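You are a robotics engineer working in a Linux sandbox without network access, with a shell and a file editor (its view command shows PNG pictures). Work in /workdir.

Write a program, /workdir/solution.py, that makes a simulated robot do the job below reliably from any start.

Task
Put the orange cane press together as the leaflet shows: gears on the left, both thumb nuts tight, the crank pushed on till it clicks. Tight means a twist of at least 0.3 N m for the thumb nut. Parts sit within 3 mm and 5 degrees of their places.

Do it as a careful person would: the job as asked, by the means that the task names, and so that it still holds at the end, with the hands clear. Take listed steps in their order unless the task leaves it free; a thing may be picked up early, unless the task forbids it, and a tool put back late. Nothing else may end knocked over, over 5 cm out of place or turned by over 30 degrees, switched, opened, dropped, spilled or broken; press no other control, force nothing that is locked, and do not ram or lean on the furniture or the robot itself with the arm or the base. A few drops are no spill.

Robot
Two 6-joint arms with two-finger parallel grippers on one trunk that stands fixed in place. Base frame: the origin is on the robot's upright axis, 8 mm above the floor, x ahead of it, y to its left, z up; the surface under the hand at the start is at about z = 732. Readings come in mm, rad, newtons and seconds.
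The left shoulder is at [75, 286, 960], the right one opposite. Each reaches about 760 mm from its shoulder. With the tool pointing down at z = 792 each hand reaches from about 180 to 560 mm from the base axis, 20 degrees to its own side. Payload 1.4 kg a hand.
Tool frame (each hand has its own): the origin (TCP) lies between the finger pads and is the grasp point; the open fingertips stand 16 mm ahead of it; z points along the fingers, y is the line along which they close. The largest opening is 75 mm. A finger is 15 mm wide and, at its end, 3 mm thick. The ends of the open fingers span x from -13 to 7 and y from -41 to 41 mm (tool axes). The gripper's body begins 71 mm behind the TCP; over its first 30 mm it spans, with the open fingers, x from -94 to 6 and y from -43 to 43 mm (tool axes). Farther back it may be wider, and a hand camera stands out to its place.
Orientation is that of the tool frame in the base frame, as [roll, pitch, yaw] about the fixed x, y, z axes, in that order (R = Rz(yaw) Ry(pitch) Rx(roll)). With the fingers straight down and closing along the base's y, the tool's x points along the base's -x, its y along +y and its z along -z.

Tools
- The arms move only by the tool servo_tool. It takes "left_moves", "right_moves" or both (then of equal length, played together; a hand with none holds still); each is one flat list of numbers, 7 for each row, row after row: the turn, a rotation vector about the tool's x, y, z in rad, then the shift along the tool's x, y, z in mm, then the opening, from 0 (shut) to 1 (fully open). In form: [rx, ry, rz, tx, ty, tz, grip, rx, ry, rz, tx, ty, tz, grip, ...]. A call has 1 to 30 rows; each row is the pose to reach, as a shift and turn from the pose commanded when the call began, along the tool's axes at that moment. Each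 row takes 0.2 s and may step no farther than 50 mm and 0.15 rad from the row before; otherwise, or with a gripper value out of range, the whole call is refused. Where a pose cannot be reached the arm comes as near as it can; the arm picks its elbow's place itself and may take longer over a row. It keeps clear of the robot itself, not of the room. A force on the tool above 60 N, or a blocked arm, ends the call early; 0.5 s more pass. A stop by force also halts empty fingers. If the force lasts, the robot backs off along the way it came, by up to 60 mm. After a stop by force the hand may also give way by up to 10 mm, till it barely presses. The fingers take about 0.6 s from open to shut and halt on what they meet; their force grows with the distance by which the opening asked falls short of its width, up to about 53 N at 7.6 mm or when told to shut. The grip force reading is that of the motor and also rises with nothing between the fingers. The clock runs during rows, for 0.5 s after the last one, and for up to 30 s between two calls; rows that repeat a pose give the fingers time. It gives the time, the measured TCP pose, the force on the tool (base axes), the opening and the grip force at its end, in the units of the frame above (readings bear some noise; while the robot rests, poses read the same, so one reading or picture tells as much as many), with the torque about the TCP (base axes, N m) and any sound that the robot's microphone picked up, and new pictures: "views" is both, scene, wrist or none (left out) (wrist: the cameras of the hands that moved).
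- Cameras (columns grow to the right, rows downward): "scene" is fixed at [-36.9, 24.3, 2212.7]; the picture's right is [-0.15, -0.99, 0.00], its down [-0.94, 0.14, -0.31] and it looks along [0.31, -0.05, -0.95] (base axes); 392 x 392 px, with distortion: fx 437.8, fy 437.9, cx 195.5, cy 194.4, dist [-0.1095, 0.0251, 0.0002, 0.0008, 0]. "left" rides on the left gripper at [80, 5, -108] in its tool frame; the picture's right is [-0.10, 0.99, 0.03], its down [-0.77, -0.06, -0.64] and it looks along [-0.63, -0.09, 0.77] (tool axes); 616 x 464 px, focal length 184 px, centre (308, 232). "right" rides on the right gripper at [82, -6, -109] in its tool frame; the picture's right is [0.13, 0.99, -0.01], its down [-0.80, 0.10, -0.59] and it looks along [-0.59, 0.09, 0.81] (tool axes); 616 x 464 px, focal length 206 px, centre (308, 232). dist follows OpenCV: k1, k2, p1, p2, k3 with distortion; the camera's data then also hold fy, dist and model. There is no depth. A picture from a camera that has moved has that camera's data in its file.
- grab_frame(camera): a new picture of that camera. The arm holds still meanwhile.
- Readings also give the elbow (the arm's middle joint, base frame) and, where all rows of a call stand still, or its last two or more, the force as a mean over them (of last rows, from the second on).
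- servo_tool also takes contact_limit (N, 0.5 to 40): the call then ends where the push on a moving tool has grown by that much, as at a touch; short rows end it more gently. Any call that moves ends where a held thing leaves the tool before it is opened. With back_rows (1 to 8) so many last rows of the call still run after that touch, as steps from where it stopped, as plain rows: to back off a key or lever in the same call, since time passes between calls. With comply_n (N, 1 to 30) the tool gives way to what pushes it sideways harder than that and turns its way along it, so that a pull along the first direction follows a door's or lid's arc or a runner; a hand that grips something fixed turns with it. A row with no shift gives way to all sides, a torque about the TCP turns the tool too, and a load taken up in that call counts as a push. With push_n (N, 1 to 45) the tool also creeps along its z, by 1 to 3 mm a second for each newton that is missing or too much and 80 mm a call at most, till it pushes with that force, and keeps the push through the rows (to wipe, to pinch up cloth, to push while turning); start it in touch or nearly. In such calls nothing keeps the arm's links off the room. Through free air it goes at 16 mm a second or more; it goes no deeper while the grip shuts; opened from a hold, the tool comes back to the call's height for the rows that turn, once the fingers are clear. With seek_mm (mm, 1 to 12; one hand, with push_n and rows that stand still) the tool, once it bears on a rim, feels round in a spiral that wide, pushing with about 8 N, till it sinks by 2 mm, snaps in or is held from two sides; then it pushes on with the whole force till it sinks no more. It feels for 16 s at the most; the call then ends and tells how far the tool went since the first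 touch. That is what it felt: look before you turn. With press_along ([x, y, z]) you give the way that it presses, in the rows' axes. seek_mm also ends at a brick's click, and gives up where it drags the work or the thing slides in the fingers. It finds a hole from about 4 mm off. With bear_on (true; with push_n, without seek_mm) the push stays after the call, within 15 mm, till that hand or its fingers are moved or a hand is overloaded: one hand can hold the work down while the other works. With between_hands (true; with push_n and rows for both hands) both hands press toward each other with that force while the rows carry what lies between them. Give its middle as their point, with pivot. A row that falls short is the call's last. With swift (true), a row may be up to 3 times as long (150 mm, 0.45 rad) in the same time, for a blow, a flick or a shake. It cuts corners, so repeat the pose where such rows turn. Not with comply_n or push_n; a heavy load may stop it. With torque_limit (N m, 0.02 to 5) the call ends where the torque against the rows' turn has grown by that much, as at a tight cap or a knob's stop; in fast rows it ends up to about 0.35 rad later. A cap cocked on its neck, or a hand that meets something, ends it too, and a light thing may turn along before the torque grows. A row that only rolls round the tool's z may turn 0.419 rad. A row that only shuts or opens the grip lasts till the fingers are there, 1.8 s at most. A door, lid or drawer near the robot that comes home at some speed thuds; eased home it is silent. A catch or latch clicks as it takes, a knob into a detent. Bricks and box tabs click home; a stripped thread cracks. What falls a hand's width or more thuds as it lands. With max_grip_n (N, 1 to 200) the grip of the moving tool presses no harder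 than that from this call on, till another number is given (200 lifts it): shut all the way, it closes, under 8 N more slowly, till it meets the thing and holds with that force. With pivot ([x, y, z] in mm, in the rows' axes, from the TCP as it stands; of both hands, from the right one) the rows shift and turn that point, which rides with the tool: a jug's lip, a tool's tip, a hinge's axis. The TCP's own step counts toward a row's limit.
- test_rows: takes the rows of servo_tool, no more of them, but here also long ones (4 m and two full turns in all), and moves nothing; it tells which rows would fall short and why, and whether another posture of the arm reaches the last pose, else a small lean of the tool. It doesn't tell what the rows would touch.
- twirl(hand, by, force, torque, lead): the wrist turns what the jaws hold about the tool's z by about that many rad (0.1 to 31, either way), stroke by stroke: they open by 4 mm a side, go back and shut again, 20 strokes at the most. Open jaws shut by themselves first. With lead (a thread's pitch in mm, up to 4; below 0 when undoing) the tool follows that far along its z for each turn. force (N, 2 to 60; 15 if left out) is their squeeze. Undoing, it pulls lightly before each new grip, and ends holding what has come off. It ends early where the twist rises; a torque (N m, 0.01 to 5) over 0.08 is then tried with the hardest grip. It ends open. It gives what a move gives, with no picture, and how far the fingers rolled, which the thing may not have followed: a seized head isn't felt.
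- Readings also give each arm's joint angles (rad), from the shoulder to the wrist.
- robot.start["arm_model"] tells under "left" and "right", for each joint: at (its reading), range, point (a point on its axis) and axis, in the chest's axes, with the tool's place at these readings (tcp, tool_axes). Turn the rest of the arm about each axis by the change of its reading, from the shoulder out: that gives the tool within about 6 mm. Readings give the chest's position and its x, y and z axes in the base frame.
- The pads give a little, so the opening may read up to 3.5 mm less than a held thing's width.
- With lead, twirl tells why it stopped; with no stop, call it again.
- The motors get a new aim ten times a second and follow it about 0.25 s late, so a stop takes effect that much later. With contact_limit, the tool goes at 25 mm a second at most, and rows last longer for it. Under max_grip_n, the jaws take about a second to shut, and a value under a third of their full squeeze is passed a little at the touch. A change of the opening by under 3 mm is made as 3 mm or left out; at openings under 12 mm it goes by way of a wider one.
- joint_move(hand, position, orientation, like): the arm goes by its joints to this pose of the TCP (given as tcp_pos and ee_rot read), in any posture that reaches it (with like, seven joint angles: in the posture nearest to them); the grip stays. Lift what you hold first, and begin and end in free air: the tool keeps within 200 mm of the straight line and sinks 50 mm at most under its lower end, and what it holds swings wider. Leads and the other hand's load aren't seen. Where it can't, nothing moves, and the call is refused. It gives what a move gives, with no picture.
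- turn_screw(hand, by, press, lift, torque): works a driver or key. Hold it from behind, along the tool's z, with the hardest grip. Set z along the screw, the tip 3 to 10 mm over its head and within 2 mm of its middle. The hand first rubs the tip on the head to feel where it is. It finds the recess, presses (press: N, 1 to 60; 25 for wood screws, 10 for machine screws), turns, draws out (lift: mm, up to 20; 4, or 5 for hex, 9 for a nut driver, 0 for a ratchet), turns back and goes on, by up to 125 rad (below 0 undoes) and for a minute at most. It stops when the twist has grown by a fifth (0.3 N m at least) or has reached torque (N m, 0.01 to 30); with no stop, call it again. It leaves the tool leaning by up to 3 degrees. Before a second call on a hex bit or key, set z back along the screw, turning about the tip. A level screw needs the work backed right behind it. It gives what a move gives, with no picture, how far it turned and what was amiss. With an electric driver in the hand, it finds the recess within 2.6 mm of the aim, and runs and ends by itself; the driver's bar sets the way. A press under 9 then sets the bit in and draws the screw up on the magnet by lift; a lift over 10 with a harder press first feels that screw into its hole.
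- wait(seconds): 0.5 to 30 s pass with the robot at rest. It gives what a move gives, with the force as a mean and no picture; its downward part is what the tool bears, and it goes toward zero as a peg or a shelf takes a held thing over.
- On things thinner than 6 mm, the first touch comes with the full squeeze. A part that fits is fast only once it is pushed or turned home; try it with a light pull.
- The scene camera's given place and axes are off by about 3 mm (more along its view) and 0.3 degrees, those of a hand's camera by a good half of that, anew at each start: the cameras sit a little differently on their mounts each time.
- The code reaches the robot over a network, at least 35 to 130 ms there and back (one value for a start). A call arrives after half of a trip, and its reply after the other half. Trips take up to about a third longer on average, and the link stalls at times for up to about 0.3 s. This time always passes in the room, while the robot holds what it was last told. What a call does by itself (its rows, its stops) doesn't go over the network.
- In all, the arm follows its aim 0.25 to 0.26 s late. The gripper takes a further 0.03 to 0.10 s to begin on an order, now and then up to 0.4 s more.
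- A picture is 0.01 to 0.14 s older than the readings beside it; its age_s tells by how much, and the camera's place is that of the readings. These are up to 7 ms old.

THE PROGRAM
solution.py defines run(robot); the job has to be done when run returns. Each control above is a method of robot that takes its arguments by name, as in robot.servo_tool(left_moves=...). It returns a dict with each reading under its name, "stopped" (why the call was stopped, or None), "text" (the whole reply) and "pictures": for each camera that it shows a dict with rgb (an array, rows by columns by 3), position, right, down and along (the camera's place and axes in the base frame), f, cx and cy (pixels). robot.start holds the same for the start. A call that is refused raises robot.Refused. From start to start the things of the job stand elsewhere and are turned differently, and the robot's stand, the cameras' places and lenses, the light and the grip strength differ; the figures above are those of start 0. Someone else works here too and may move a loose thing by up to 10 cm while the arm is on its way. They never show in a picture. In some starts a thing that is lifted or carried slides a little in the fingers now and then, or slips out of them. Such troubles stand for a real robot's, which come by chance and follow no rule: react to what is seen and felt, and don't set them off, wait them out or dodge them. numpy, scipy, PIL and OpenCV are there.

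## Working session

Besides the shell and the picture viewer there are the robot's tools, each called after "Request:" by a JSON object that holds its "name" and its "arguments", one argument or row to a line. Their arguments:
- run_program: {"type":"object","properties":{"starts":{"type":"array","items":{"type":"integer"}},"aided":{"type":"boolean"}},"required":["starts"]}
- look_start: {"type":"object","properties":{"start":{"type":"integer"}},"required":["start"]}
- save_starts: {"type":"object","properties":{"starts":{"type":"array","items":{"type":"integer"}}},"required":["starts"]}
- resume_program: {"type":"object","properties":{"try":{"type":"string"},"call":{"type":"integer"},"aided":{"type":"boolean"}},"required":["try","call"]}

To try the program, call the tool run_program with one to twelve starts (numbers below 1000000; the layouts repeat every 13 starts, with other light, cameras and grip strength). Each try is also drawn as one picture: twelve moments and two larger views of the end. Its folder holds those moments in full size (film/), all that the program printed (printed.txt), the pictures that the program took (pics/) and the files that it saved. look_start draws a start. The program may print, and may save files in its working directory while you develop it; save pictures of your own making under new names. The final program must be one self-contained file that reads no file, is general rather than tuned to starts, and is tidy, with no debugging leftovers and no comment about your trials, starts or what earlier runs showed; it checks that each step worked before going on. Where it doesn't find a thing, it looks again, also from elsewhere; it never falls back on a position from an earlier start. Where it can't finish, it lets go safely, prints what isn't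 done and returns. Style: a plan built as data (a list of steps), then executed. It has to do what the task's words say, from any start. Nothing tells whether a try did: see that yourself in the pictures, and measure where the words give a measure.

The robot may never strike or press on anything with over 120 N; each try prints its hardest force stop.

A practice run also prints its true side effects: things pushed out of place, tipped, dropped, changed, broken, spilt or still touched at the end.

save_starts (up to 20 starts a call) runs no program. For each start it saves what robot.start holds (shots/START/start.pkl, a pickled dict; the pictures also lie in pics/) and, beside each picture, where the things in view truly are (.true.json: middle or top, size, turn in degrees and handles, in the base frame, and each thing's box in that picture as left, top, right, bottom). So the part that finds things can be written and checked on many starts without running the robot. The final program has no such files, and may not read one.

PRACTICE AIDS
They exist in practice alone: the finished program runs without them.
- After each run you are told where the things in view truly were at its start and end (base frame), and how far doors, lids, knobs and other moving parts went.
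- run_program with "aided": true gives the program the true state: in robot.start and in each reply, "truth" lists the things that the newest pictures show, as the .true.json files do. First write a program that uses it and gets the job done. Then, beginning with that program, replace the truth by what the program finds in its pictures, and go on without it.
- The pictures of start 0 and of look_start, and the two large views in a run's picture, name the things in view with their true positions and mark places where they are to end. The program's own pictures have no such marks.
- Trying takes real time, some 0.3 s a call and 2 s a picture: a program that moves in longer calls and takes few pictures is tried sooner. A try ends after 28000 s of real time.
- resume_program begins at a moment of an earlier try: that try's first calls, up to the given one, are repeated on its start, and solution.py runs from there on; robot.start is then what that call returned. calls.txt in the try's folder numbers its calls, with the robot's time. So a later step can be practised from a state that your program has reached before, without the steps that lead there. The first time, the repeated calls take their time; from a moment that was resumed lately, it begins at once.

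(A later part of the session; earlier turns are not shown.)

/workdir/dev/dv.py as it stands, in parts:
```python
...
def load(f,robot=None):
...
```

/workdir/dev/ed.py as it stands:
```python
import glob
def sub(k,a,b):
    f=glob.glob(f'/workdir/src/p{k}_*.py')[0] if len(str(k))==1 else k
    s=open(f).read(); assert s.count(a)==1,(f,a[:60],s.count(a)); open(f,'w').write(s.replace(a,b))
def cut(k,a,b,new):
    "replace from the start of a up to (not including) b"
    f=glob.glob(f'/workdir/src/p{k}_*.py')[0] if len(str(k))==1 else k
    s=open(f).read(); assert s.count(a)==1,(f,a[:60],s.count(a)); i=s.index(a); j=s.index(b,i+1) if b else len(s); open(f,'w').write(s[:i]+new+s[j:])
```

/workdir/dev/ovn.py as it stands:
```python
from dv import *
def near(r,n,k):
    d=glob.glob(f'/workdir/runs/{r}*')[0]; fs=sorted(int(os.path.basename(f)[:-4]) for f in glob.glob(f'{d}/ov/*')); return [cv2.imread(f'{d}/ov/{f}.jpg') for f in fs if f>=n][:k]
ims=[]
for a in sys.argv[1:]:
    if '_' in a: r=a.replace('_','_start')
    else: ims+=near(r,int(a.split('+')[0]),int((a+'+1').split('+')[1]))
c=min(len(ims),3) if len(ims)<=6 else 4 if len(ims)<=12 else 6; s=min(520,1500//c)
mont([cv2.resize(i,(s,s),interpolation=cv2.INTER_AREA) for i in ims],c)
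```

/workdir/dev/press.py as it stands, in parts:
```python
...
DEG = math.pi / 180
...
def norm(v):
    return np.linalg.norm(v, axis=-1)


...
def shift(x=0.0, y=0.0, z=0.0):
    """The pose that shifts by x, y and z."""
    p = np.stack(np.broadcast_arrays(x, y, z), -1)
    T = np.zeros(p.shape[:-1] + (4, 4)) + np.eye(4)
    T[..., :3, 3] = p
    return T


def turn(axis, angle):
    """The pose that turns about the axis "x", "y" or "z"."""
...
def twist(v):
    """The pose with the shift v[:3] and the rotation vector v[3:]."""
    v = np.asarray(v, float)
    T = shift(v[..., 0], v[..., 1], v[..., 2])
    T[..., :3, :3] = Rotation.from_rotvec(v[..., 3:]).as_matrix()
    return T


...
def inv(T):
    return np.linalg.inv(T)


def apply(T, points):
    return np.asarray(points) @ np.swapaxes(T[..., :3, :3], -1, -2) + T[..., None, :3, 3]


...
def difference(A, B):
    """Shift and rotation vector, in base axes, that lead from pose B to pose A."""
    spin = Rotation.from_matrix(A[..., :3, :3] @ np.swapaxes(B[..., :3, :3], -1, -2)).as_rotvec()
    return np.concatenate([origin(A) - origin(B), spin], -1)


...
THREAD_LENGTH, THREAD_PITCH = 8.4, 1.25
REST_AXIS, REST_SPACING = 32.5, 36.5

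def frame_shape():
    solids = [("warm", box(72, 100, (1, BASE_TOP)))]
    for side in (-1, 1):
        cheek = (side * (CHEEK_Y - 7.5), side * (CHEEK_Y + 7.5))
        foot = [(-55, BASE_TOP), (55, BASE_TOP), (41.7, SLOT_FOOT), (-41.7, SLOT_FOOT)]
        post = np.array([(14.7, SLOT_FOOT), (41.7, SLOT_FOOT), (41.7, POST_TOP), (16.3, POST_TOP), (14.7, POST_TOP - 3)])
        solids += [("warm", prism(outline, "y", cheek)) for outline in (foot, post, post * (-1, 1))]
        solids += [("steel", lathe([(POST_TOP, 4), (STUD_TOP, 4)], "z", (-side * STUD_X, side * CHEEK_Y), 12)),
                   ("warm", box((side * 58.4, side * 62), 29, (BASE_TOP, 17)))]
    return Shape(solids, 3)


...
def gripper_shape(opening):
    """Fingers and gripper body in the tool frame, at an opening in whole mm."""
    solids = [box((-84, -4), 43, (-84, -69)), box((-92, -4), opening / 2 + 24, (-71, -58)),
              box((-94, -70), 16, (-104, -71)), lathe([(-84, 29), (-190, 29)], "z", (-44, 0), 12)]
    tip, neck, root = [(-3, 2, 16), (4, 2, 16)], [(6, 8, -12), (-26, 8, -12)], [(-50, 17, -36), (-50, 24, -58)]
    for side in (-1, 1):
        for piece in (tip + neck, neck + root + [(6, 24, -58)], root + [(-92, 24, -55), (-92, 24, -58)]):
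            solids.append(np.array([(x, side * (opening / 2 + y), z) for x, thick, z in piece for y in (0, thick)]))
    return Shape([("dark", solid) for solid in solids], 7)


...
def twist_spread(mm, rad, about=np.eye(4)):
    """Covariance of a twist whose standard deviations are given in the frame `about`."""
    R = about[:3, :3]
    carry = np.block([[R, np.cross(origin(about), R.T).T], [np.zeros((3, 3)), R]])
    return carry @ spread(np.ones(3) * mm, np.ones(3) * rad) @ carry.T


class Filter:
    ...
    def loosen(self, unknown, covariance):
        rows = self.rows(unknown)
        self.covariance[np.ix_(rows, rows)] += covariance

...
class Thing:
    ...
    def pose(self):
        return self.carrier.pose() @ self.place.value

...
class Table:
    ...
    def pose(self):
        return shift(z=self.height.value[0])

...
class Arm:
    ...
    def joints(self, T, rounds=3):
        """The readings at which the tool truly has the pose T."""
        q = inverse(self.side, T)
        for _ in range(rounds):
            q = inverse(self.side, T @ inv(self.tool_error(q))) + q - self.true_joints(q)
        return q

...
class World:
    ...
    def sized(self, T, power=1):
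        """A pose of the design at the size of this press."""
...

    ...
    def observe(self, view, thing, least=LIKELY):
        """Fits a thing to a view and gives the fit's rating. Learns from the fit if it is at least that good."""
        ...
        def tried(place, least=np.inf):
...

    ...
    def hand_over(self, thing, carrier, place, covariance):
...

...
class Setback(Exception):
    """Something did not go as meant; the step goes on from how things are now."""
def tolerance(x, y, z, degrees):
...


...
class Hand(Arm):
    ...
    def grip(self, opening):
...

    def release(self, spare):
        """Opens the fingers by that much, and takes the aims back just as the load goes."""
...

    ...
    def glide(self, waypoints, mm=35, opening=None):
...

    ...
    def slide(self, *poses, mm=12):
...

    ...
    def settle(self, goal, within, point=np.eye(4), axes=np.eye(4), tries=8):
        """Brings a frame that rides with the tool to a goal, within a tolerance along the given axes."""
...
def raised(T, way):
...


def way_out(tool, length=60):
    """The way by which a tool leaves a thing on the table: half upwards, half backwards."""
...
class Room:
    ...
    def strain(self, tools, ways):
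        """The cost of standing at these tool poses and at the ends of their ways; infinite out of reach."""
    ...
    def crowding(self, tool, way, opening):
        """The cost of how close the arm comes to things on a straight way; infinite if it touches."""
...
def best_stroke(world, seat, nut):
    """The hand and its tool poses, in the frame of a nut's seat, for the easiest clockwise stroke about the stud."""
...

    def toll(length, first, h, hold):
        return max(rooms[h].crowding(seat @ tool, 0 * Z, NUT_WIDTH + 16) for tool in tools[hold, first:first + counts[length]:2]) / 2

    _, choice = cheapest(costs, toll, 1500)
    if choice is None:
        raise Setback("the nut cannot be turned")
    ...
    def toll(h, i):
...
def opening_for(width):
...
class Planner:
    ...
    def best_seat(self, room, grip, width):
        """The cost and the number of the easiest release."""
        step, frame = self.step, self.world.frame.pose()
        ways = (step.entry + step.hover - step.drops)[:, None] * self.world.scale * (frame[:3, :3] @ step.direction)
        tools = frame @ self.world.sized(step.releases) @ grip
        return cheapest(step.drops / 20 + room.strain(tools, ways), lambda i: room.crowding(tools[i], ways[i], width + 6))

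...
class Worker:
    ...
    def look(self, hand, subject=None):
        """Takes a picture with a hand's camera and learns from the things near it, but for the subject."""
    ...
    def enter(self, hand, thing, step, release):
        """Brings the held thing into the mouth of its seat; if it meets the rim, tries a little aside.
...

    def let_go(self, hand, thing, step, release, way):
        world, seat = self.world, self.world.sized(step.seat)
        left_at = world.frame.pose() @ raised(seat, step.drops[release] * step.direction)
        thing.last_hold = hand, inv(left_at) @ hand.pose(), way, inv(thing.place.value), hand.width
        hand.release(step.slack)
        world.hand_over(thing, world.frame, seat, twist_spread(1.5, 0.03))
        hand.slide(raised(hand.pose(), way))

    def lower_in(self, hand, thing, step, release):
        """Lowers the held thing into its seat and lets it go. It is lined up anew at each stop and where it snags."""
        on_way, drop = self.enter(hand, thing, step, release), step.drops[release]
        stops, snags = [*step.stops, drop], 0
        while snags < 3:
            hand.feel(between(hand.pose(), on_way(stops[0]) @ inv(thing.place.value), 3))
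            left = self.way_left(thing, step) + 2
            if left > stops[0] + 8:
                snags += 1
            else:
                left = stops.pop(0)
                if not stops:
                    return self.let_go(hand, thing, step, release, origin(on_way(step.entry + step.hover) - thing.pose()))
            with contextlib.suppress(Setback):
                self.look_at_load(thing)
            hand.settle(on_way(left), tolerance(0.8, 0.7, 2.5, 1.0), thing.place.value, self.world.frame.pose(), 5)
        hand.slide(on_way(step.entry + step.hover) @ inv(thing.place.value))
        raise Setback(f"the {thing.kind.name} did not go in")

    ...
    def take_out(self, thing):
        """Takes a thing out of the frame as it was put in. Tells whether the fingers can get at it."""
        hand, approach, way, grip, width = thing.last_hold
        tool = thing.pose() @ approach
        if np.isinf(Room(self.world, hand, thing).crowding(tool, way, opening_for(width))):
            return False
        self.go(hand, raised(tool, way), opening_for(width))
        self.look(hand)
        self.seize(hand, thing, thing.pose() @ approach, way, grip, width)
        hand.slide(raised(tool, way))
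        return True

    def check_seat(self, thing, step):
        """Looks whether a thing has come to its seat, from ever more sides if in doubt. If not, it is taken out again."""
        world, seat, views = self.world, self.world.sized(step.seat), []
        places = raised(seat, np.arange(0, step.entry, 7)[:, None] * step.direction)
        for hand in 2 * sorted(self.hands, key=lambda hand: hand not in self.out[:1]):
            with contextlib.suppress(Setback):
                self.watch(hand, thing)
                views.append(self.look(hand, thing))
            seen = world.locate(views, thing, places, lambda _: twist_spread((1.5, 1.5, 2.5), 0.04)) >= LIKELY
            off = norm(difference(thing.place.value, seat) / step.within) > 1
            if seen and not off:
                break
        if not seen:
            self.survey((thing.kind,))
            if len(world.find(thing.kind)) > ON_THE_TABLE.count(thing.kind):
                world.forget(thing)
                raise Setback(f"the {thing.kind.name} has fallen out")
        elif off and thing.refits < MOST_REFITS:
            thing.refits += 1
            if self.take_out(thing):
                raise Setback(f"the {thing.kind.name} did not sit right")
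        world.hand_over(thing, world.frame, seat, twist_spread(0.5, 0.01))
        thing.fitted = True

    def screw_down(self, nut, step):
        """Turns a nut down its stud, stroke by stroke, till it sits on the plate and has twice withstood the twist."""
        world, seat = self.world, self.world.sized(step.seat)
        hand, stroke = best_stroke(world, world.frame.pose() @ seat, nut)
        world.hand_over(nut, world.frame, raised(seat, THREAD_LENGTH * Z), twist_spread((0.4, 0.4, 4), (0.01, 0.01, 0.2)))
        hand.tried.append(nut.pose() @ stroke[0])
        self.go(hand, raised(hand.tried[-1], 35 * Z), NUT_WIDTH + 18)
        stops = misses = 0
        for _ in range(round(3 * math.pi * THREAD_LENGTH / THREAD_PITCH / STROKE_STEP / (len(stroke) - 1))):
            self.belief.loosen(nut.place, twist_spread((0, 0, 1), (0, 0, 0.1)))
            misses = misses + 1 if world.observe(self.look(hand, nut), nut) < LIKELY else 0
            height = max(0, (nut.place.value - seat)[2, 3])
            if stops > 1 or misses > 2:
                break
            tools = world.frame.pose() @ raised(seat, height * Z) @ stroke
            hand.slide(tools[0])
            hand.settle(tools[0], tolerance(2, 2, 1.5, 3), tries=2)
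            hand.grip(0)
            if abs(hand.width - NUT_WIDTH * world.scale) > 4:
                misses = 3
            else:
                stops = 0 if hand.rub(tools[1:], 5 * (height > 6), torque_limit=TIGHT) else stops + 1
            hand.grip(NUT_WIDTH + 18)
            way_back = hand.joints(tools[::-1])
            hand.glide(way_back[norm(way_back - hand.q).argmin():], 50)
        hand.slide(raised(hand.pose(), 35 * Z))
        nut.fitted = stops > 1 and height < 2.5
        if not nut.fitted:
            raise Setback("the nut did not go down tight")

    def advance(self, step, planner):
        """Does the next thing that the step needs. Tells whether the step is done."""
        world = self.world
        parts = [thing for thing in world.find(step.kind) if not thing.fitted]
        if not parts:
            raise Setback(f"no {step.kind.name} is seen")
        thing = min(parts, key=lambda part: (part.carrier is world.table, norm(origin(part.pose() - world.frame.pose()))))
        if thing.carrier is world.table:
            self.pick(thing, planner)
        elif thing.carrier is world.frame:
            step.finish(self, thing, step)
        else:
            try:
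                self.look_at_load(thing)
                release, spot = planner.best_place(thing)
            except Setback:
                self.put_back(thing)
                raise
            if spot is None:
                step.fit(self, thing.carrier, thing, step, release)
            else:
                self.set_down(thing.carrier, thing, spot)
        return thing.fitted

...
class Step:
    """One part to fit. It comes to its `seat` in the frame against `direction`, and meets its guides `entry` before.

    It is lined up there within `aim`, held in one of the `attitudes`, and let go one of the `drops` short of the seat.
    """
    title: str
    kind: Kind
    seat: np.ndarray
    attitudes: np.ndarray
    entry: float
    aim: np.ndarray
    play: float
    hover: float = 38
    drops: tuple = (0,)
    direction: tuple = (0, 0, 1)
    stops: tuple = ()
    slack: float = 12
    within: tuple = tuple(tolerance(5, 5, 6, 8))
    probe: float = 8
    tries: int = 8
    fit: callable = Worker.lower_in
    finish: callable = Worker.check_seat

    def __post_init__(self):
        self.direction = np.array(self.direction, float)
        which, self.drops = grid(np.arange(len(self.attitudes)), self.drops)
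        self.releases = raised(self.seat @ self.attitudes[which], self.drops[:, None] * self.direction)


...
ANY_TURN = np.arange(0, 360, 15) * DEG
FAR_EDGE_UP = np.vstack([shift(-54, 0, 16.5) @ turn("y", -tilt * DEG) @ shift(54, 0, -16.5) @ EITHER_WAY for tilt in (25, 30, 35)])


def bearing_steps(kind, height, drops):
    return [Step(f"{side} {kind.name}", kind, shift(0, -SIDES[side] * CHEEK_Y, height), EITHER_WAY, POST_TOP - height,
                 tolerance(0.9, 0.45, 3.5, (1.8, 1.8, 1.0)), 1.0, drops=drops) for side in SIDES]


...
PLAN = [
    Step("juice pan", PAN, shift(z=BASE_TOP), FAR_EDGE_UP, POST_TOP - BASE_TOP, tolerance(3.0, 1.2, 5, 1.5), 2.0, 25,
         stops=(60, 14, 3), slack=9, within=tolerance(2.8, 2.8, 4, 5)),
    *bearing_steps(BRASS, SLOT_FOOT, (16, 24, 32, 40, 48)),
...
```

```bash
cd /workdir && python3 dev/sm.py 036_start134 | cut -c1-900; grep survey runs/036_start134/log.txt | sed -E 's/ +/ /g'; cd dev; cat > t9.py <<'E'
from dv import *
L,A=pickle.load(open('/workdir/runs/036_start134/L.pkl','rb')); last=None
for l in L:
    if l[3].get('truth') and l[1]=='grab_frame':
        s=[(x['centre'],x['tilt'],x['yaw']) for x in l[3]['truth'] if 'brass' in x['name']]
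        if s!=last and len(s)==2: print(l[0],s); last=s
print([(x['name'],x['centre']) for x in L[6][3]['truth']] if L[6][3].get('truth') else [[(x['name'],x['centre']) for x in l[3]['truth']] for l in L if l[3].get('truth')][0])
E
python3 t9.py | cut -c1-1500; python3 ovn.py 036_134 78+1 85+1 115+1 160+1 195+1 215+1
```

```text
== 036_start134 L 4
 [6-27] survey scale 0.933 [351. 59. 740.] thumb n=13
27 juice pan: L30 d7 [63] stopped in row 4 (left hand): the force on the tool changed by as r0.69 off [1.3 -0.5 2.3 0.7 -1.8 2.4] truth [355, 59, 765] -88 3
78 left brass bearing: L15 [90] heard: thud [90] stopped in row 21 (left hand): the held thing left the tool; the  <the left arm stopped short: stopped in row 21 (left hand): the held th> L0 d10 r0.70 off [1.1 -0.3 -0.2 -1.5 -1.3 -0.1] truth [355, 114, 793] 89 0 SURVEY
142 right brass bearing: <the brass bearing is not where it was> <the brass bearing is not where it was> <the brass bearing is out of reach> <the brass bearing is out of reach> <the brass bearing is out of reach> <Traceback (most recent call last):> <raise RuntimeError('stuck')> <stuck>
 [6-27] survey scale 0.933 [351. 59. 740.] thumb[231 161] thumb[213 37] top p[586 157] green[ 360 -189] blue [ 423 -168] juice[253 245] black[436 241] black[370 389] crank[257 -97] brass[562 361] brass[243 -29] white[457 44] white[475 309]
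 [119-142] survey scale 0.932 [351. 57. 741.] thumb[231 160] thumb[212 37] top p[586 155] green[ 358 -190] blue [ 421 -169] black[435 238] black[371 387] crank[256 -98] white[456 42] white[474 307] brass[352 182]
7 [([562.0, 362.0, 750.0], 0, -164.0), ([245.0, -30.0, 750.0], 0, 150.0)]
89 [([562.0, 362.0, 750.0], 0, -164.0), ([253.0, -31.0, 808.0], 1, 150.0)]
95 [([562.0, 362.0, 750.0], 0, -164.0), ([343.0, 184.0, 752.0], 90, -148.0)]
101 [([561.0, 362.0, 812.0], 0, -164.0), ([343.0, 184.0, 752.0], 90, -148.0)]
105 [([352.0, 113.0, 923.0], 0, 88.0), ([343.0, 184.0, 752.0], 90, -148.0)]
108 [([354.0, 114.0, 895.0], 2, 89.0), ([343.0, 184.0, 752.0], 90, -148.0)]
109 [([354.0, 114.0, 894.0], 2, 89.0), ([343.0, 184.0, 752.0], 90, -148.0)]
119 [([355.0, 114.0, 793.0], 0, 89.0), ([343.0, 184.0, 752.0], 90, -148.0)]
148 [([355.0, 114.0, 793.0], 0, 89.0), ([318.0, 251.0, 752.0], 90, -161.0)]
156 [([355.0, 114.0, 793.0], 0, 89.0), ([314.0, 219.0, 752.0], 90, -161.0)]
162 [([355.0, 114.0, 793.0], 0, 89.0), ([332.0, 193.0, 752.0], 90, -161.0)]
171 [([355.0, 114.0, 793.0], 0, 89.0), ([327.0, 263.0, 752.0], 90, -161.0)]
177 [([355.0, 114.0, 793.0], 0, 89.0), ([325.0, 294.0, 752.0], 90, -162.0)]
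185 [([355.0, 114.0, 793.0], 0, 89.0), ([324.0, 292.0, 752.0], 90, -162.0)]
191 [([355.0, 114.0, 793.0], 0, 89.0), ([314.0, 220.0, 752.0], 90, -161.0)]
201 [([355.0, 114.0, 793.0], 0, 89.0), ([331.0, 195.0, 752.0], 90, -161.0)]
209 [([355.0, 114.0, 793.0], 0, 89.0), ([330.0, 263.0, 752.0], 90, -161.0)]
215 [([355.0, 114.0, 793.0], 0, 89.0), ([322.0, 294.0, 752.0], 90, -162.0)]
[('juice pan', [250.0, 247.0, 751.0]), ('brass bearing', [562.0, 362.0, 750.0]), ('brass bearing', [245.0, -30.0, 750.0]), ('white bearing', [459.0, 44.0, 762.0]), ('white bearing', [475.0, 311.0, 762.0]), ('black bearing', [370.0, 389.0, 756.0]), ('black bearing', [437.0, 242.0, 756.0]), ('green gear roller', [361.0, -184.0, 771.0]), ('blue gear roller', [432.0, -172.0, 771.0]), ('top plate', [588.0, 159.0, 754.0]), ('thumb nut', [233.0, 161.0, 748.0]), ('thumb nut', [215.0, 37.0, 748.0]), ('press crank', [226.0, -142.0, 751.0])]
```

```bash
cd /workdir/dev; cat > t9.py <<'E'
from dv import *
for r in sys.argv[1:]:
  L,A=pickle.load(open(glob.glob(f'/workdir/runs/{r}*')[0]+'/L.pkl','rb')); z=None; out=[]; prev=None
  for l in L:
    o=l[3]
    if o.get('truth') and l[1]=='grab_frame': z=[x['centre'][2] for x in o['truth'] if 'nut' in x['name']]
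    if 'torque_limit' in l[2]:
        s='left' if 'left_moves' in l[2] else 'right'; n=len(l[2][s+'_moves'])//7
        R=lambda o:Rotation.from_euler('xyz',o[s+'_ee_rot']); a=(R(o)*R(prev).inv()).as_rotvec()[2]/DEG
        out.append(f"{l[0]}:z{max(z):.0f} {a:.0f}°/{n} M{o[s+'_moment'][2]:.2f}({prev[s+'_moment'][2]:.2f})"+(' STOP '+o['stopped'][11:60] if o['stopped'] else ''))
    if 'left_ee_rot' in o: prev=o
  print(r); print('\n'.join(x for k,x in enumerate(out) if any('STOP' in y for y in out[k:k+3])))
E
python3 t9.py 036_start141 036_start133 036_start135 | cut -c1-100
```

```text
036_start141
697:z915 179°/27 M-0.06(-0.01)
705:z914 -180°/26 M0.08(0.03)
713:z914 -13°/27 M-0.33(0.05) STOP row 4 (left hand): the torque grew by the amount 
722:z914 -11°/27 M-0.07(-0.05) STOP row 3 (left hand): the torque grew by the amount 
868:z914 -120°/18 M-0.02(0.03)
875:z914 -119°/18 M0.08(-0.01)
883:z914 -32°/18 M-0.65(0.03) STOP row 6 (right hand): the torque grew by the amount
891:z914 -14°/18 M-0.10(-0.01) STOP row 3 (right hand): the torque grew by the amount
904:z914 -16°/18 M-0.13(-0.02) STOP row 3 (right hand): the torque grew by the amount
912:z914 -16°/18 M-0.30(-0.07) STOP row 4 (right hand): the torque grew by the amount
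036_start133
748:z901 180°/27 M-0.10(0.00)
754:z901 179°/27 M-0.05(-0.01)
760:z900 -137°/27 M-0.35(0.00) STOP row 21 (right hand): the torque grew by the amoun
768:z900 -4°/27 M-0.39(0.03) STOP row 3 (right hand): the torque grew by the amount
962:z901 179°/26 M-0.03(0.07)
968:z901 180°/26 M0.01(0.01)
975:z900 -136°/26 M-0.15(0.04) STOP row 20 (right hand): the torque grew by the amoun
984:z900 -5°/26 M-0.54(0.04) STOP row 3 (right hand): the torque grew by the amount
036_start135
710:z922 -120°/18 M-0.07(-0.01)
717:z922 -120°/18 M-0.04(-0.02)
725:z921 -111°/18 M-0.25(0.00) STOP row 16 (right hand): the torque grew by the amoun
788:z917 -121°/18 M-0.07(0.03)
795:z917 -120°/18 M-0.07(-0.02)
801:z916 -77°/19 M-0.16(0.03) STOP row 13 (right hand): the torque grew by the amoun
809:z916 -46°/19 M-0.41(0.03) STOP row 10 (right hand): the torque grew by the amoun
1060:z925 -23°/24 M-0.15(-0.18) STOP row 7 (right hand): the torque grew by the amount
1094:z923 -151°/23 M-0.01(-0.02)
1101:z923 -150°/23 M-0.06(-0.03)
1109:z922 -65°/24 M-0.21(-0.03) STOP row 12 (right hand): the torque grew by the amoun
1119:z922 -151°/24 M-0.01(0.01)
1126:z921 -150°/24 M0.02(0.01)
1134:z921 -29°/23 M-0.21(-0.03) STOP row 6 (right hand): the torque grew by the amount
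1144:z921 -25°/24 M-0.15(-0.05) STOP row 7 (right hand): the torque grew by the amount
```

```bash
cd /workdir; python3 dev/sm.py 02 03 2>/dev/null | grep "juice pan" | grep -o "off .*" | cut -c1-150; cat dev/pl.py
```

```text
off [0.8 -2. -0.6 -0.7 0.6 1.2] truth [476, -139, 772] 94 0
off [-3.3 -0.8 0.2 1.8 1.6 2.3] truth [494, -152, 757] -96 0
off [0.5 0.9 -0.4 -1.2 1.4 -1.3] truth [512, -36, 774] 132 0
off [-0.7 -0.6 -0.2 1.5 0.4 0.6] truth [437, -102, 755] -94 0
off [3. 1.3 3.2 -0.5 -1.7 -0.7] truth [480, -136, 775] 93 3
off [-1.5 1.9 -1.1 0. 0.7 0.8] truth [495, -150, 757] -96 0
off [2.2 1.7 2.4 0.6 -2. 1.5] truth [513, -34, 777] -46 3
off [0.1 1.7 -0.3 0.6 -0.2 0.5] truth [437, -98, 755] -92 0
off [0.1 -0.2 2.9 0.3 -1.9 -0.2] truth [468, -93, 763] -88 3
off [1.3 -0.5 2.3 0.7 -1.8 2.4] truth [355, 59, 765] -88 3
off [2.5 -1.3 2.6 -0.2 -1.7 -0.8] truth [483, -40, 772] 91 3
off [-1.5 -0.3 -0.4 0.4 1.3 -0.3] truth [472, -21, 769] 96 0
from dv import *
for n in sys.argv[1:]:
    w=load(f'w{n}.pkl'); t0=time.time(); o=[]
    for a in w.arms: a.q=stance(a.side,*PARKED)
    for st in PLAN[:int(os.environ.get('N',99))]:
        p=Planner(w,st); t=[t for t in w.find(st.kind) if not t.fitted][0]; s=st.title.replace('left','L').replace('right','R')[:7]+':'
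        for leg in range(4):
            try: c=p.best_grip(t)
            except Setback: s+=' NOSEAT'; break
            if c is None: s+=f' NOGRIP({origin(t.pose())[0]:.0f},{origin(t.pose())[1]:.0f})'; break
            h,g,h.width=c; h.q=h.joints(t.pose()@g); t.carrier=h; t.place.value=inv(g); tl=lambda T:round(math.acos(min(1,-T[2,2]))/DEG)
            s+=f' {h.side[0]}[{p.seat_costs.min():.1f}]{tl(h.pose())}'
            try: k,T=p.best_place(t); seat=T is None; T=w.frame.pose()@w.sized(st.releases[k]) if seat else T
            except Setback: s+=' NOPLACE'; break
            finally: h.q=stance(h.side,*PARKED)
            s+=f'>{tl(T@g)}'
            if seat: s+=f'd{st.drops[k]:.0f}'; break
            t.carrier=w.table; t.place.value=inv(w.table.pose())@T
        t.carrier=w.frame; t.place.value=w.sized(st.seat); t.fitted=True; o.append(s)
    print(n,' | '.join(o),round(time.time()-t0),flush=True)
```

```bash
cd /workdir/dev; cp -r ../src src_036; cat > e1.py <<'E'
from ed import *
sub(2,'box((-92, -4), opening / 2 + 24, (-71, -58))','box((-92, 6), opening / 2 + 24, (-71, -58))')
sub(2,'box((side * 58.4, side * 62), 29, (BASE_TOP, 17))','box((side * 57.5, side * 62), 30, (BASE_TOP, 17.5))')
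sub(2,'REST_AXIS, REST_SPACING = 32.5, 36.5','REST_AXIS, REST_SPACING, PAN_EDGE = 32.5, 36.5, 55')
sub(8,'tools = frame @ self.world.sized(step.releases) @ grip\n','tools = frame @ shift(step.shove) @ self.world.sized(step.releases) @ grip\n')
cut(9,'    def let_go(self','    def lower_in(self','''    def shove_home(self, hand):
        """Shoves the pan off its near stop, so that it drops between the stops, with the fingertip that is outside it."""
        frame = self.world.frame.pose()
        tips = np.sort(apply(inv(frame) @ hand.pose(), box(3, hand.width / 2, [2 * PAD]))[:, 0])
        goal = raised(hand.pose(), frame[:3, :3] @ (-PAN_EDGE * self.world.scale - tips[1], 0, 3))
        for short in (9, 3, 0):
            hand.settle(raised(goal, -short * frame[:3, 0]), tolerance(0.6 + short / 4, 1.2, 2, 1.5), axes=frame, tries=4)

    def let_go(self, hand, thing, step, release, way):
        world, seat, width = self.world, self.world.sized(step.seat), hand.width
        hand.release(12)
        if step.shove:
            self.shove_home(hand)
        left_at = world.frame.pose() @ raised(seat, step.drops[release] * step.direction)
        thing.last_hold = hand, inv(left_at) @ hand.pose(), way, inv(thing.place.value), width
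        world.hand_over(thing, world.frame, seat, twist_spread(1.5, 0.03))
        hand.slide(raised(hand.pose(), way))

''')
sub(9,'''                snags += 1
''','''                snags, stops[-1] = snags + 1, step.drops.max()
''')
sub(9,'''        on_way, drop = self.enter(hand, thing, step, release), step.drops[release]
        stops, snags = [*step.stops, drop], 0
''','''        on_way = self.enter(hand, thing, step, release)
        stops, snags = [*step.stops, step.drops[release]], 0
''')
sub(9,'crowding(tool, way, opening_for(width))):','crowding(tool, way, width + 6)):')
sub(9,'off = norm(difference(thing.place.value, seat) / step.within) > 1','off = np.abs(difference(thing.place.value, seat) / step.within).max() > 1')
sub(9,'    slack: float = 12\n','    shove: float = 0\n')
sub(9,'tuple(tolerance(5, 5, 6, 8))','tuple(tolerance(4, 4, 5, 7))')
cut(9,'FAR_EDGE_UP =','\n\n\ndef bearing_steps','FAR_EDGE_UP = np.vstack([shift(-PAN_EDGE - 6) @ turn("y", -tilt * DEG) @ shift(PAN_EDGE) @ EITHER_WAY for tilt in (25, 30, 35, 40)])')
sub(9,'''2.0, 25,
         stops=(60, 14, 3), slack=9, within=tolerance(2.8, 2.8, 4, 5)),''','''2.0, 25,
         (7,), stops=(60, 14), shove=16, within=tolerance(5, 2.8, 1.6, 4.5)),''')
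cut(9,'    def screw_down(self','    def advance(self','''    def screw_down(self, nut, step):
        """Turns a nut down its stud, stroke by stroke, till it sits on the plate and has twice not yielded to the twist."""
        world, seat = self.world, self.world.sized(step.seat)
        hand, stroke = best_stroke(world, world.frame.pose() @ seat, nut)
        world.hand_over(nut, world.frame, raised(seat, THREAD_LENGTH * Z), twist_spread((0.4, 0.4, 4), (0.01, 0.01, 0.2)))
        hand.tried.append(nut.pose() @ stroke[0])
        self.go(hand, raised(hand.tried[-1], way_out(hand.tried[-1], 35)), opening_for(NUT_WIDTH))
        stops = misses = 0
        for _ in range(round(4 * math.pi * THREAD_LENGTH / THREAD_PITCH / STROKE_STEP / (len(stroke) - 1))):
            self.belief.loosen(nut.place, twist_spread((0, 0, 1), (0, 0, 0.1)))
            misses += world.observe(self.look(hand, nut), nut) < LIKELY
            height = max(0, (nut.place.value - seat)[2, 3])
            if stops > 1 or misses > 3:
                break
            tools = world.frame.pose() @ raised(seat, height * Z) @ stroke
            hand.slide(tools[0])
            if hand.settle(tools[0], tolerance(2, 2, 1.5, 3), tries=3) > 3:
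                break
            hand.grip(0)
            gripped = abs(hand.width - NUT_WIDTH * world.scale) < 4
            stopped = gripped and not hand.rub(tools[1:], 5 * (height > 6), torque_limit=TIGHT)
            hand.grip(opening_for(NUT_WIDTH))
            path = hand.joints(tools)
            gone = norm(path - hand.q).argmin()
            stops, misses = stops + 1 if stopped and gone * STROKE_STEP < 35 * DEG else 0, misses + 2 * (not gripped)
            hand.glide(path[gone::-1], 50)
        hand.slide(raised(hand.pose(), way_out(hand.pose(), 35)))
        nut.fitted = stops > 1 and height < 3
        if not nut.fitted:
            self.inspect(nut, step)
            raise Setback("the nut did not go down tight")

''')
sub(8,'''    def toll(length, first, h, hold):
        return max(''','''    def toll(length, first, h, hold):
        start = seat @ tools[hold, first:first + 1]
        if np.isinf(rooms[h].strain(start, THREAD_LENGTH * Z + way_out(start, 35))[0]):
            return np.inf
        return max(''')
E
python3 e1.py && sed -n 1,221p ../src/p3_*.py
```

```text
# --------------------------------------------------------------------------------------- vision

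def ramp(values, no, yes):
    """-1 at `no` and before it, +1 at `yes` and beyond it."""
    return np.clip((values - no) / (yes - no), 0, 1) * 2 - 1


def sample(image, uv):
    """The image's values at the places uv (rows of pixel pairs); zero outside of it."""
    return cv2.remap(image, np.clip(uv, -9, 9999).astype(np.float32), None, cv2.INTER_LINEAR)


class View:
    """One picture with its lens. `pose` is a function, as the camera's place is learnt over time."""

    def __init__(self, picture, pose, unknowns, blockers):
        self.rgb, self.pose, self.unknowns, self.blockers = picture["rgb"], pose, unknowns, blockers
        self.focal = np.array([picture["f"], picture.get("fy", picture["f"])])
        self.centre = np.array([picture["cx"], picture["cy"]]) - 0.5
        self.distortion = picture.get("dist")
        self.size = self.rgb.shape[:2]
        fine = cv2.resize(np.sqrt(self.rgb.astype(np.float32) + 8) * 16, None, fx=2, fy=2, interpolation=cv2.INTER_CUBIC)
        self.fine = fine = cv2.GaussianBlur(fine, (0, 0), 1.0)
        gx, gy = cv2.Sobel(fine, -1, 1, 0, scale=0.25), cv2.Sobel(fine, -1, 0, 1, scale=0.25)
        self.tensor = np.dstack([(gx * gx - gy * gy).mean(2), 2 * (gx * gy).mean(2)])
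        self.grain = math.sqrt(np.median(norm(self.tensor[::7, ::7])))
        self.faint = 2.0 + 2.5 * self.grain
        self.edge_maps, self.colour_maps = {}, {}

    def project(self, points):
        p = points[..., :2] / np.maximum(points[..., 2:], 1)
        if self.distortion is not None:
            k1, k2, p1, p2, k3 = self.distortion
            x, y = p[..., 0], p[..., 1]
            r = np.minimum(x * x + y * y, 1.5)
            gain = 1 + r * (k1 + r * (k2 + r * k3))
            p = np.stack([x * gain + 2 * p1 * x * y + p2 * (r + 2 * x * x),
                          y * gain + 2 * p2 * x * y + p1 * (r + 2 * y * y)], -1)
        return p * self.focal + self.centre

    def contains(self, uv):
        return ((uv > 2) & (uv < np.array(self.size[::-1]) - 3)).all(-1)

    def cover(self, bodies):
        """The pixels that these (shape, pose) pairs fill."""
        mask = np.zeros(self.size, np.uint8)
        to_camera = inv(self.pose())
        for shape, T in bodies:
            for hull in shape.hulls:
                points = apply(to_camera @ T, hull.points)
                ahead, behind = points[points[:, 2] >= 5], points[points[:, 2] < 5, None]
                cuts = ahead + (behind - ahead) * (5 - ahead[:, 2:]) / (behind - ahead)[..., 2:]
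                if len(ahead):
                    uv = self.project(np.vstack([ahead, cuts.reshape(-1, 3)]))
                    cv2.fillConvexPoly(mask, cv2.convexHull(np.clip(uv, -2e4, 2e4).round().astype(np.int32)), 1)
        return mask

    def learn_colours(self, table):
        """Rates each pixel for each colour, against the grey of the pixels that should be table."""
        level = np.log(cv2.GaussianBlur(self.rgb.astype(np.float32), (0, 0), 0.6) + 10)
        small, table = level[2::4, 2::4], table[2::4, 2::4] > 0
        if table.sum() < 50:
            table = small.mean(2) > np.median(small)
        warmth = small[..., 0] - small[..., 2]
        table &= np.abs(warmth - np.percentile(warmth[table], 30, method="nearest")) < 0.12
        local = np.median(small[table], 0)
        for limit, reach in ((0.5, 14), (0.2, 7)):
            weight = (table & (np.abs((small - local).mean(2)) < limit)).astype(np.float32)
            total, share = (cv2.GaussianBlur(a, (0, 0), reach) for a in (weight[..., None] * small, weight))
            local = (total + 0.01 * local) / (share[..., None] + 0.01)
        r, g, b = np.moveaxis(level - cv2.resize(local, self.size[::-1]), 2, 0)
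        light = (r + g + b) / 3
        warm, red = ramp(r - b, 0.25, 0.6), ramp((r - g) / np.maximum(r - b, 0.1), 0.5, 0.7)
        tint = np.maximum(np.abs(r - b), np.abs(r - g))
        rough = np.sqrt(cv2.resize(norm(self.tensor), self.size[::-1], interpolation=cv2.INTER_AREA)) / self.faint
        maps = {"warm": warm, "red": np.minimum(warm, red), "yellow": np.minimum(warm, -red),
                "green": ramp(g - np.maximum(r, b), 0.05, 0.25), "blue": ramp(b - np.maximum(r, g), 0.1, 0.35),
                "dark": np.minimum(ramp(light, -0.25, -0.6), ramp(tint, 0.9, 0.5)),
                "white": np.min([ramp(light, -0.9, -0.45), ramp(tint, 0.7, 0.35),
                                 np.maximum(ramp(light, -0.1, 0.25), ramp(r - b, -0.04, 0.09))], 0),
                "print": ramp(cv2.GaussianBlur(rough, (0, 0), 3), 0.6, 1.6),
                "table": np.min([ramp(np.abs(light), 0.3, 0.08), ramp(tint, 0.25, 0.08), ramp(rough, 2.0, 0.8)], 0)}
        self.colour_maps = {name: np.round(127 * (rating + 1)).astype(np.uint8) for name, rating in maps.items()}

    def colour(self, name, uv):
        return sample(self.colour_maps[name], uv) / 127 - 1

    def edge_map(self, blur):
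        """Thinned edges as vectors of twice their normal's angle, spread over `blur` pixels."""
        if blur not in self.edge_maps:
            tensor = cv2.resize(self.tensor, self.size[::-1], interpolation=cv2.INTER_AREA)
            power = norm(tensor) + 1e-6
            thinned = tensor * ((power / cv2.dilate(power, np.ones((3, 3))))**2 / (power + self.faint**2))[..., None]
            self.edge_maps[blur] = cv2.GaussianBlur(thinned, (0, 0), blur) * math.hypot(1.1, 1.5 * blur)
        return self.edge_maps[blur]

    def edge_pixels(self, C, edges):
        """Places, unit normals and lengths in the picture of edge pieces with the pose C in the camera."""
        uv = self.project(apply(C, edges[:, 0]))
        along = self.project(apply(C, edges[:, 0] + 0.1 * edges[:, 1])) - uv
        return uv, unit(along[:, ::-1] * (-1, 1)), 10 * norm(along)

    def nearest_edges(self, uv, normals, reach):
        """Distance to the likeliest edge along each normal, and how clear that edge is (0 to 1)."""
        steps = np.arange(-reach - 1, reach + 1.01, 0.5)
        across = (uv[:, None] + steps[:, None] * normals[:, None]) * 2 + 0.5
        profile = np.mean([sample(self.fine, across + normals[:, None, ::-1] * (k, -k)) for k in np.linspace(-4.8, 4.8, 5)], 0)
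        parallel = np.maximum((unit(sample(self.tensor, across[:, 1:-1])) * doubled(normals)[:, None]).sum(2), 0)
        strength = norm(profile[:, 2:] - profile[:, :-2]) / math.sqrt(3)
        before, at, after, steps = strength[:, :-2], strength[:, 1:-1], strength[:, 2:], steps[2:-2]
        clear = ((at >= before) & (at > after)) * parallel[:, 1:-1]**2 * at**2 / (at**2 + (0.6 + self.grain)**2)
        best = np.arange(len(uv)), (clear * at**0.3 * np.exp(-(steps / reach)**2)).argmax(1)
        before, at, after, clear = before[best], at[best], after[best], clear[best]
        return steps[best[1]] + 0.25 * (clear > 0) * (before - after) / np.minimum(before - 2 * at + after, -1e-6), clear


def doubled(normals):
    return np.stack([normals[..., 0]**2 - normals[..., 1]**2, 2 * normals[..., 0] * normals[..., 1]], -1)


def in_sight(eye, points, bodies):
    """Which points no body hides from the eye. Bodies are (shape, pose, margin)."""
    free = np.ones(len(points), bool)
    rays, lengths = unit(points - eye), norm(points - eye)
    for shape, T, margin in bodies:
        middle = apply(T, [shape.centre])[0] - eye
        passing = norm(middle - np.clip(rays @ middle, 0, lengths)[:, None] * rays)
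        i = np.flatnonzero(free & (passing < 1.1 * shape.radius + 2 * margin))
        if len(i):
            local = apply(inv(T), np.vstack([eye, points[i]]))
            free[i] = ~shape.hides(local[0], local[1:], margin)
    return free


class Outline:
    """What a view should show of a shape near one pose. It rates poses near that one."""

    def __init__(self, view, shape, C, bodies=(), most=150, open_pixels=None):
        self.view, self.open_pixels = view, open_pixels
        eye = origin(inv(C))
        edges, (points, squarely, colours) = shape.edges_seen(eye, most), shape.faces_seen(eye, 80)
        _, normals, lengths = view.edge_pixels(C, edges)
        shown, tinted = (in_sight(np.zeros(3), apply(C, p), bodies) & (apply(C, p)[:, 2] > 20) for p in (edges[:, 0], points))
        lengths = np.minimum(lengths, 3 * np.median(lengths)) * edges[:, 4, 2] if len(edges) else lengths
        self.edges, self.normals = edges[shown], doubled(normals[shown])
        self.edge_weights = lengths[shown] / (lengths.sum() + 1e-9)
        self.points, self.colours = points[tinted], colours[tinted]
        self.point_weights = squarely[tinted] / (squarely.sum() + 1e-9)
        self.pixels_per_mm = view.focal[0] / max(30, apply(C, [shape.centre])[0, 2])

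    def usable(self, uv):
        return self.view.contains(uv) * (1 if self.open_pixels is None else sample(self.open_pixels, uv))

    def share(self, C):
        """The part of the outline that is in sight."""
        if len(self.edges) < 8:
            return 0.0
        return float(self.usable(self.view.project(apply(C[None], self.edges[:, 0])))[0] @ self.edge_weights)

    def rate(self, poses, blur):
        """Evidence for each pose in the camera: about 1 if all fits, below 0 if little does."""
        if len(self.edges) < 8:
            return np.zeros(len(poses))
        uv = self.view.project(apply(poses, self.edges[:, 0]))
        match = np.clip((sample(self.view.edge_map(blur), uv) * self.normals).sum(2), 0, 1)
        return ((1.6 * match - 0.2) * self.usable(uv)) @ self.edge_weights + 0.5 * self.rate_colours(poses, 0.3)

    def rate_colours(self, poses, par):
        rating = np.zeros(len(poses))
        for name in np.unique(self.colours):
            uv = self.view.project(apply(poses, self.points[self.colours == name]))
            rating += ((self.view.colour(name, uv) - par) * self.usable(uv)) @ self.point_weights[self.colours == name]
        return rating

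    def verdict(self, C):
        """The part of the outline that lies right on edges, less a share for wrong colours."""
        view = self.view
        uv, normals, _ = view.edge_pixels(C, self.edges)
        offsets, clear = view.nearest_edges(uv, normals, 1.5)
        slack = self.edges[:, 4, 1] * self.pixels_per_mm
        met = (clear * np.exp(-offsets**2 / (1.6 + 2 * slack**2)) * self.usable(uv[None])[0]) @ self.edge_weights
        return (met + 0.3 * min(self.rate_colours(C[None], 0)[0], 0)) / (self.share(C) + 0.03)


def blur_for(pixels):
    return 4 if pixels > 9 else 2 if pixels > 3 else 1


def search(rate, covariance, reach, count=300):
    """The twist with the best rating, found by drawing from a Gaussian that narrows round the best.

    `rate` takes twists and their scatter in mm; `reach` turns rad into mm.
    """
    random = np.random.default_rng(0)
    root = np.linalg.cholesky(covariance + 1e-12 * np.eye(6))
    scatter = norm(norm(root) * np.repeat([1, reach / 2], 3))
    draws = np.vstack([np.zeros(6), 1.3 * random.normal(size=(2 * count, 6))])
    for width in (0.5, 0.3, 0.17, 0.1, 0.05):
        merit = rate(draws @ root.T, 2 * width * scatter) - 0.004 * norm(draws)**2
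        best = draws[np.argsort(-merit)[:max(2, int(count * width / 8))]]
        draws = np.vstack([best, best[random.integers(len(best), size=count)] + width * random.normal(size=(count, 6))])
    return root @ best[0]


def fit_edges(view, edges, C, start, prior, reaches=(3, 3, 2, 2, 1.5, 1.5)):
    """Refines a twist and a change of scale on the edges; gives them with their covariance."""
    def posed(v):
        return C @ twist(v[:6]) @ scaling(1 + v[6])

    v, stiffness = start, inv(prior)
    for reach in reaches:
        uv, normals, lengths = view.edge_pixels(posed(v), edges)
        offsets, clear = view.nearest_edges(uv, normals, reach)
        moved = view.project(apply(np.array([posed(v + 1e-5 * e) for e in np.eye(7)]), edges[:, 0]))
        slope = ((moved - uv) * normals).sum(2) / 1e-5
        slack = edges[:, 4, 1] * view.focal[0] / apply(posed(v), edges[:, 0])[:, 2]
        weights = clear * view.contains(uv) * np.minimum(lengths, 6) / 8 / ((0.15 * reach + 0.2)**2 + slack**2)
        weights /= 1 + offsets**2 / ((0.3 * reach)**2 + slack**2)
        covariance = inv(stiffness + slope * weights @ slope.T)
        v = v + covariance @ (slope @ (weights * offsets) - stiffness @ v)
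    return v, covariance
```

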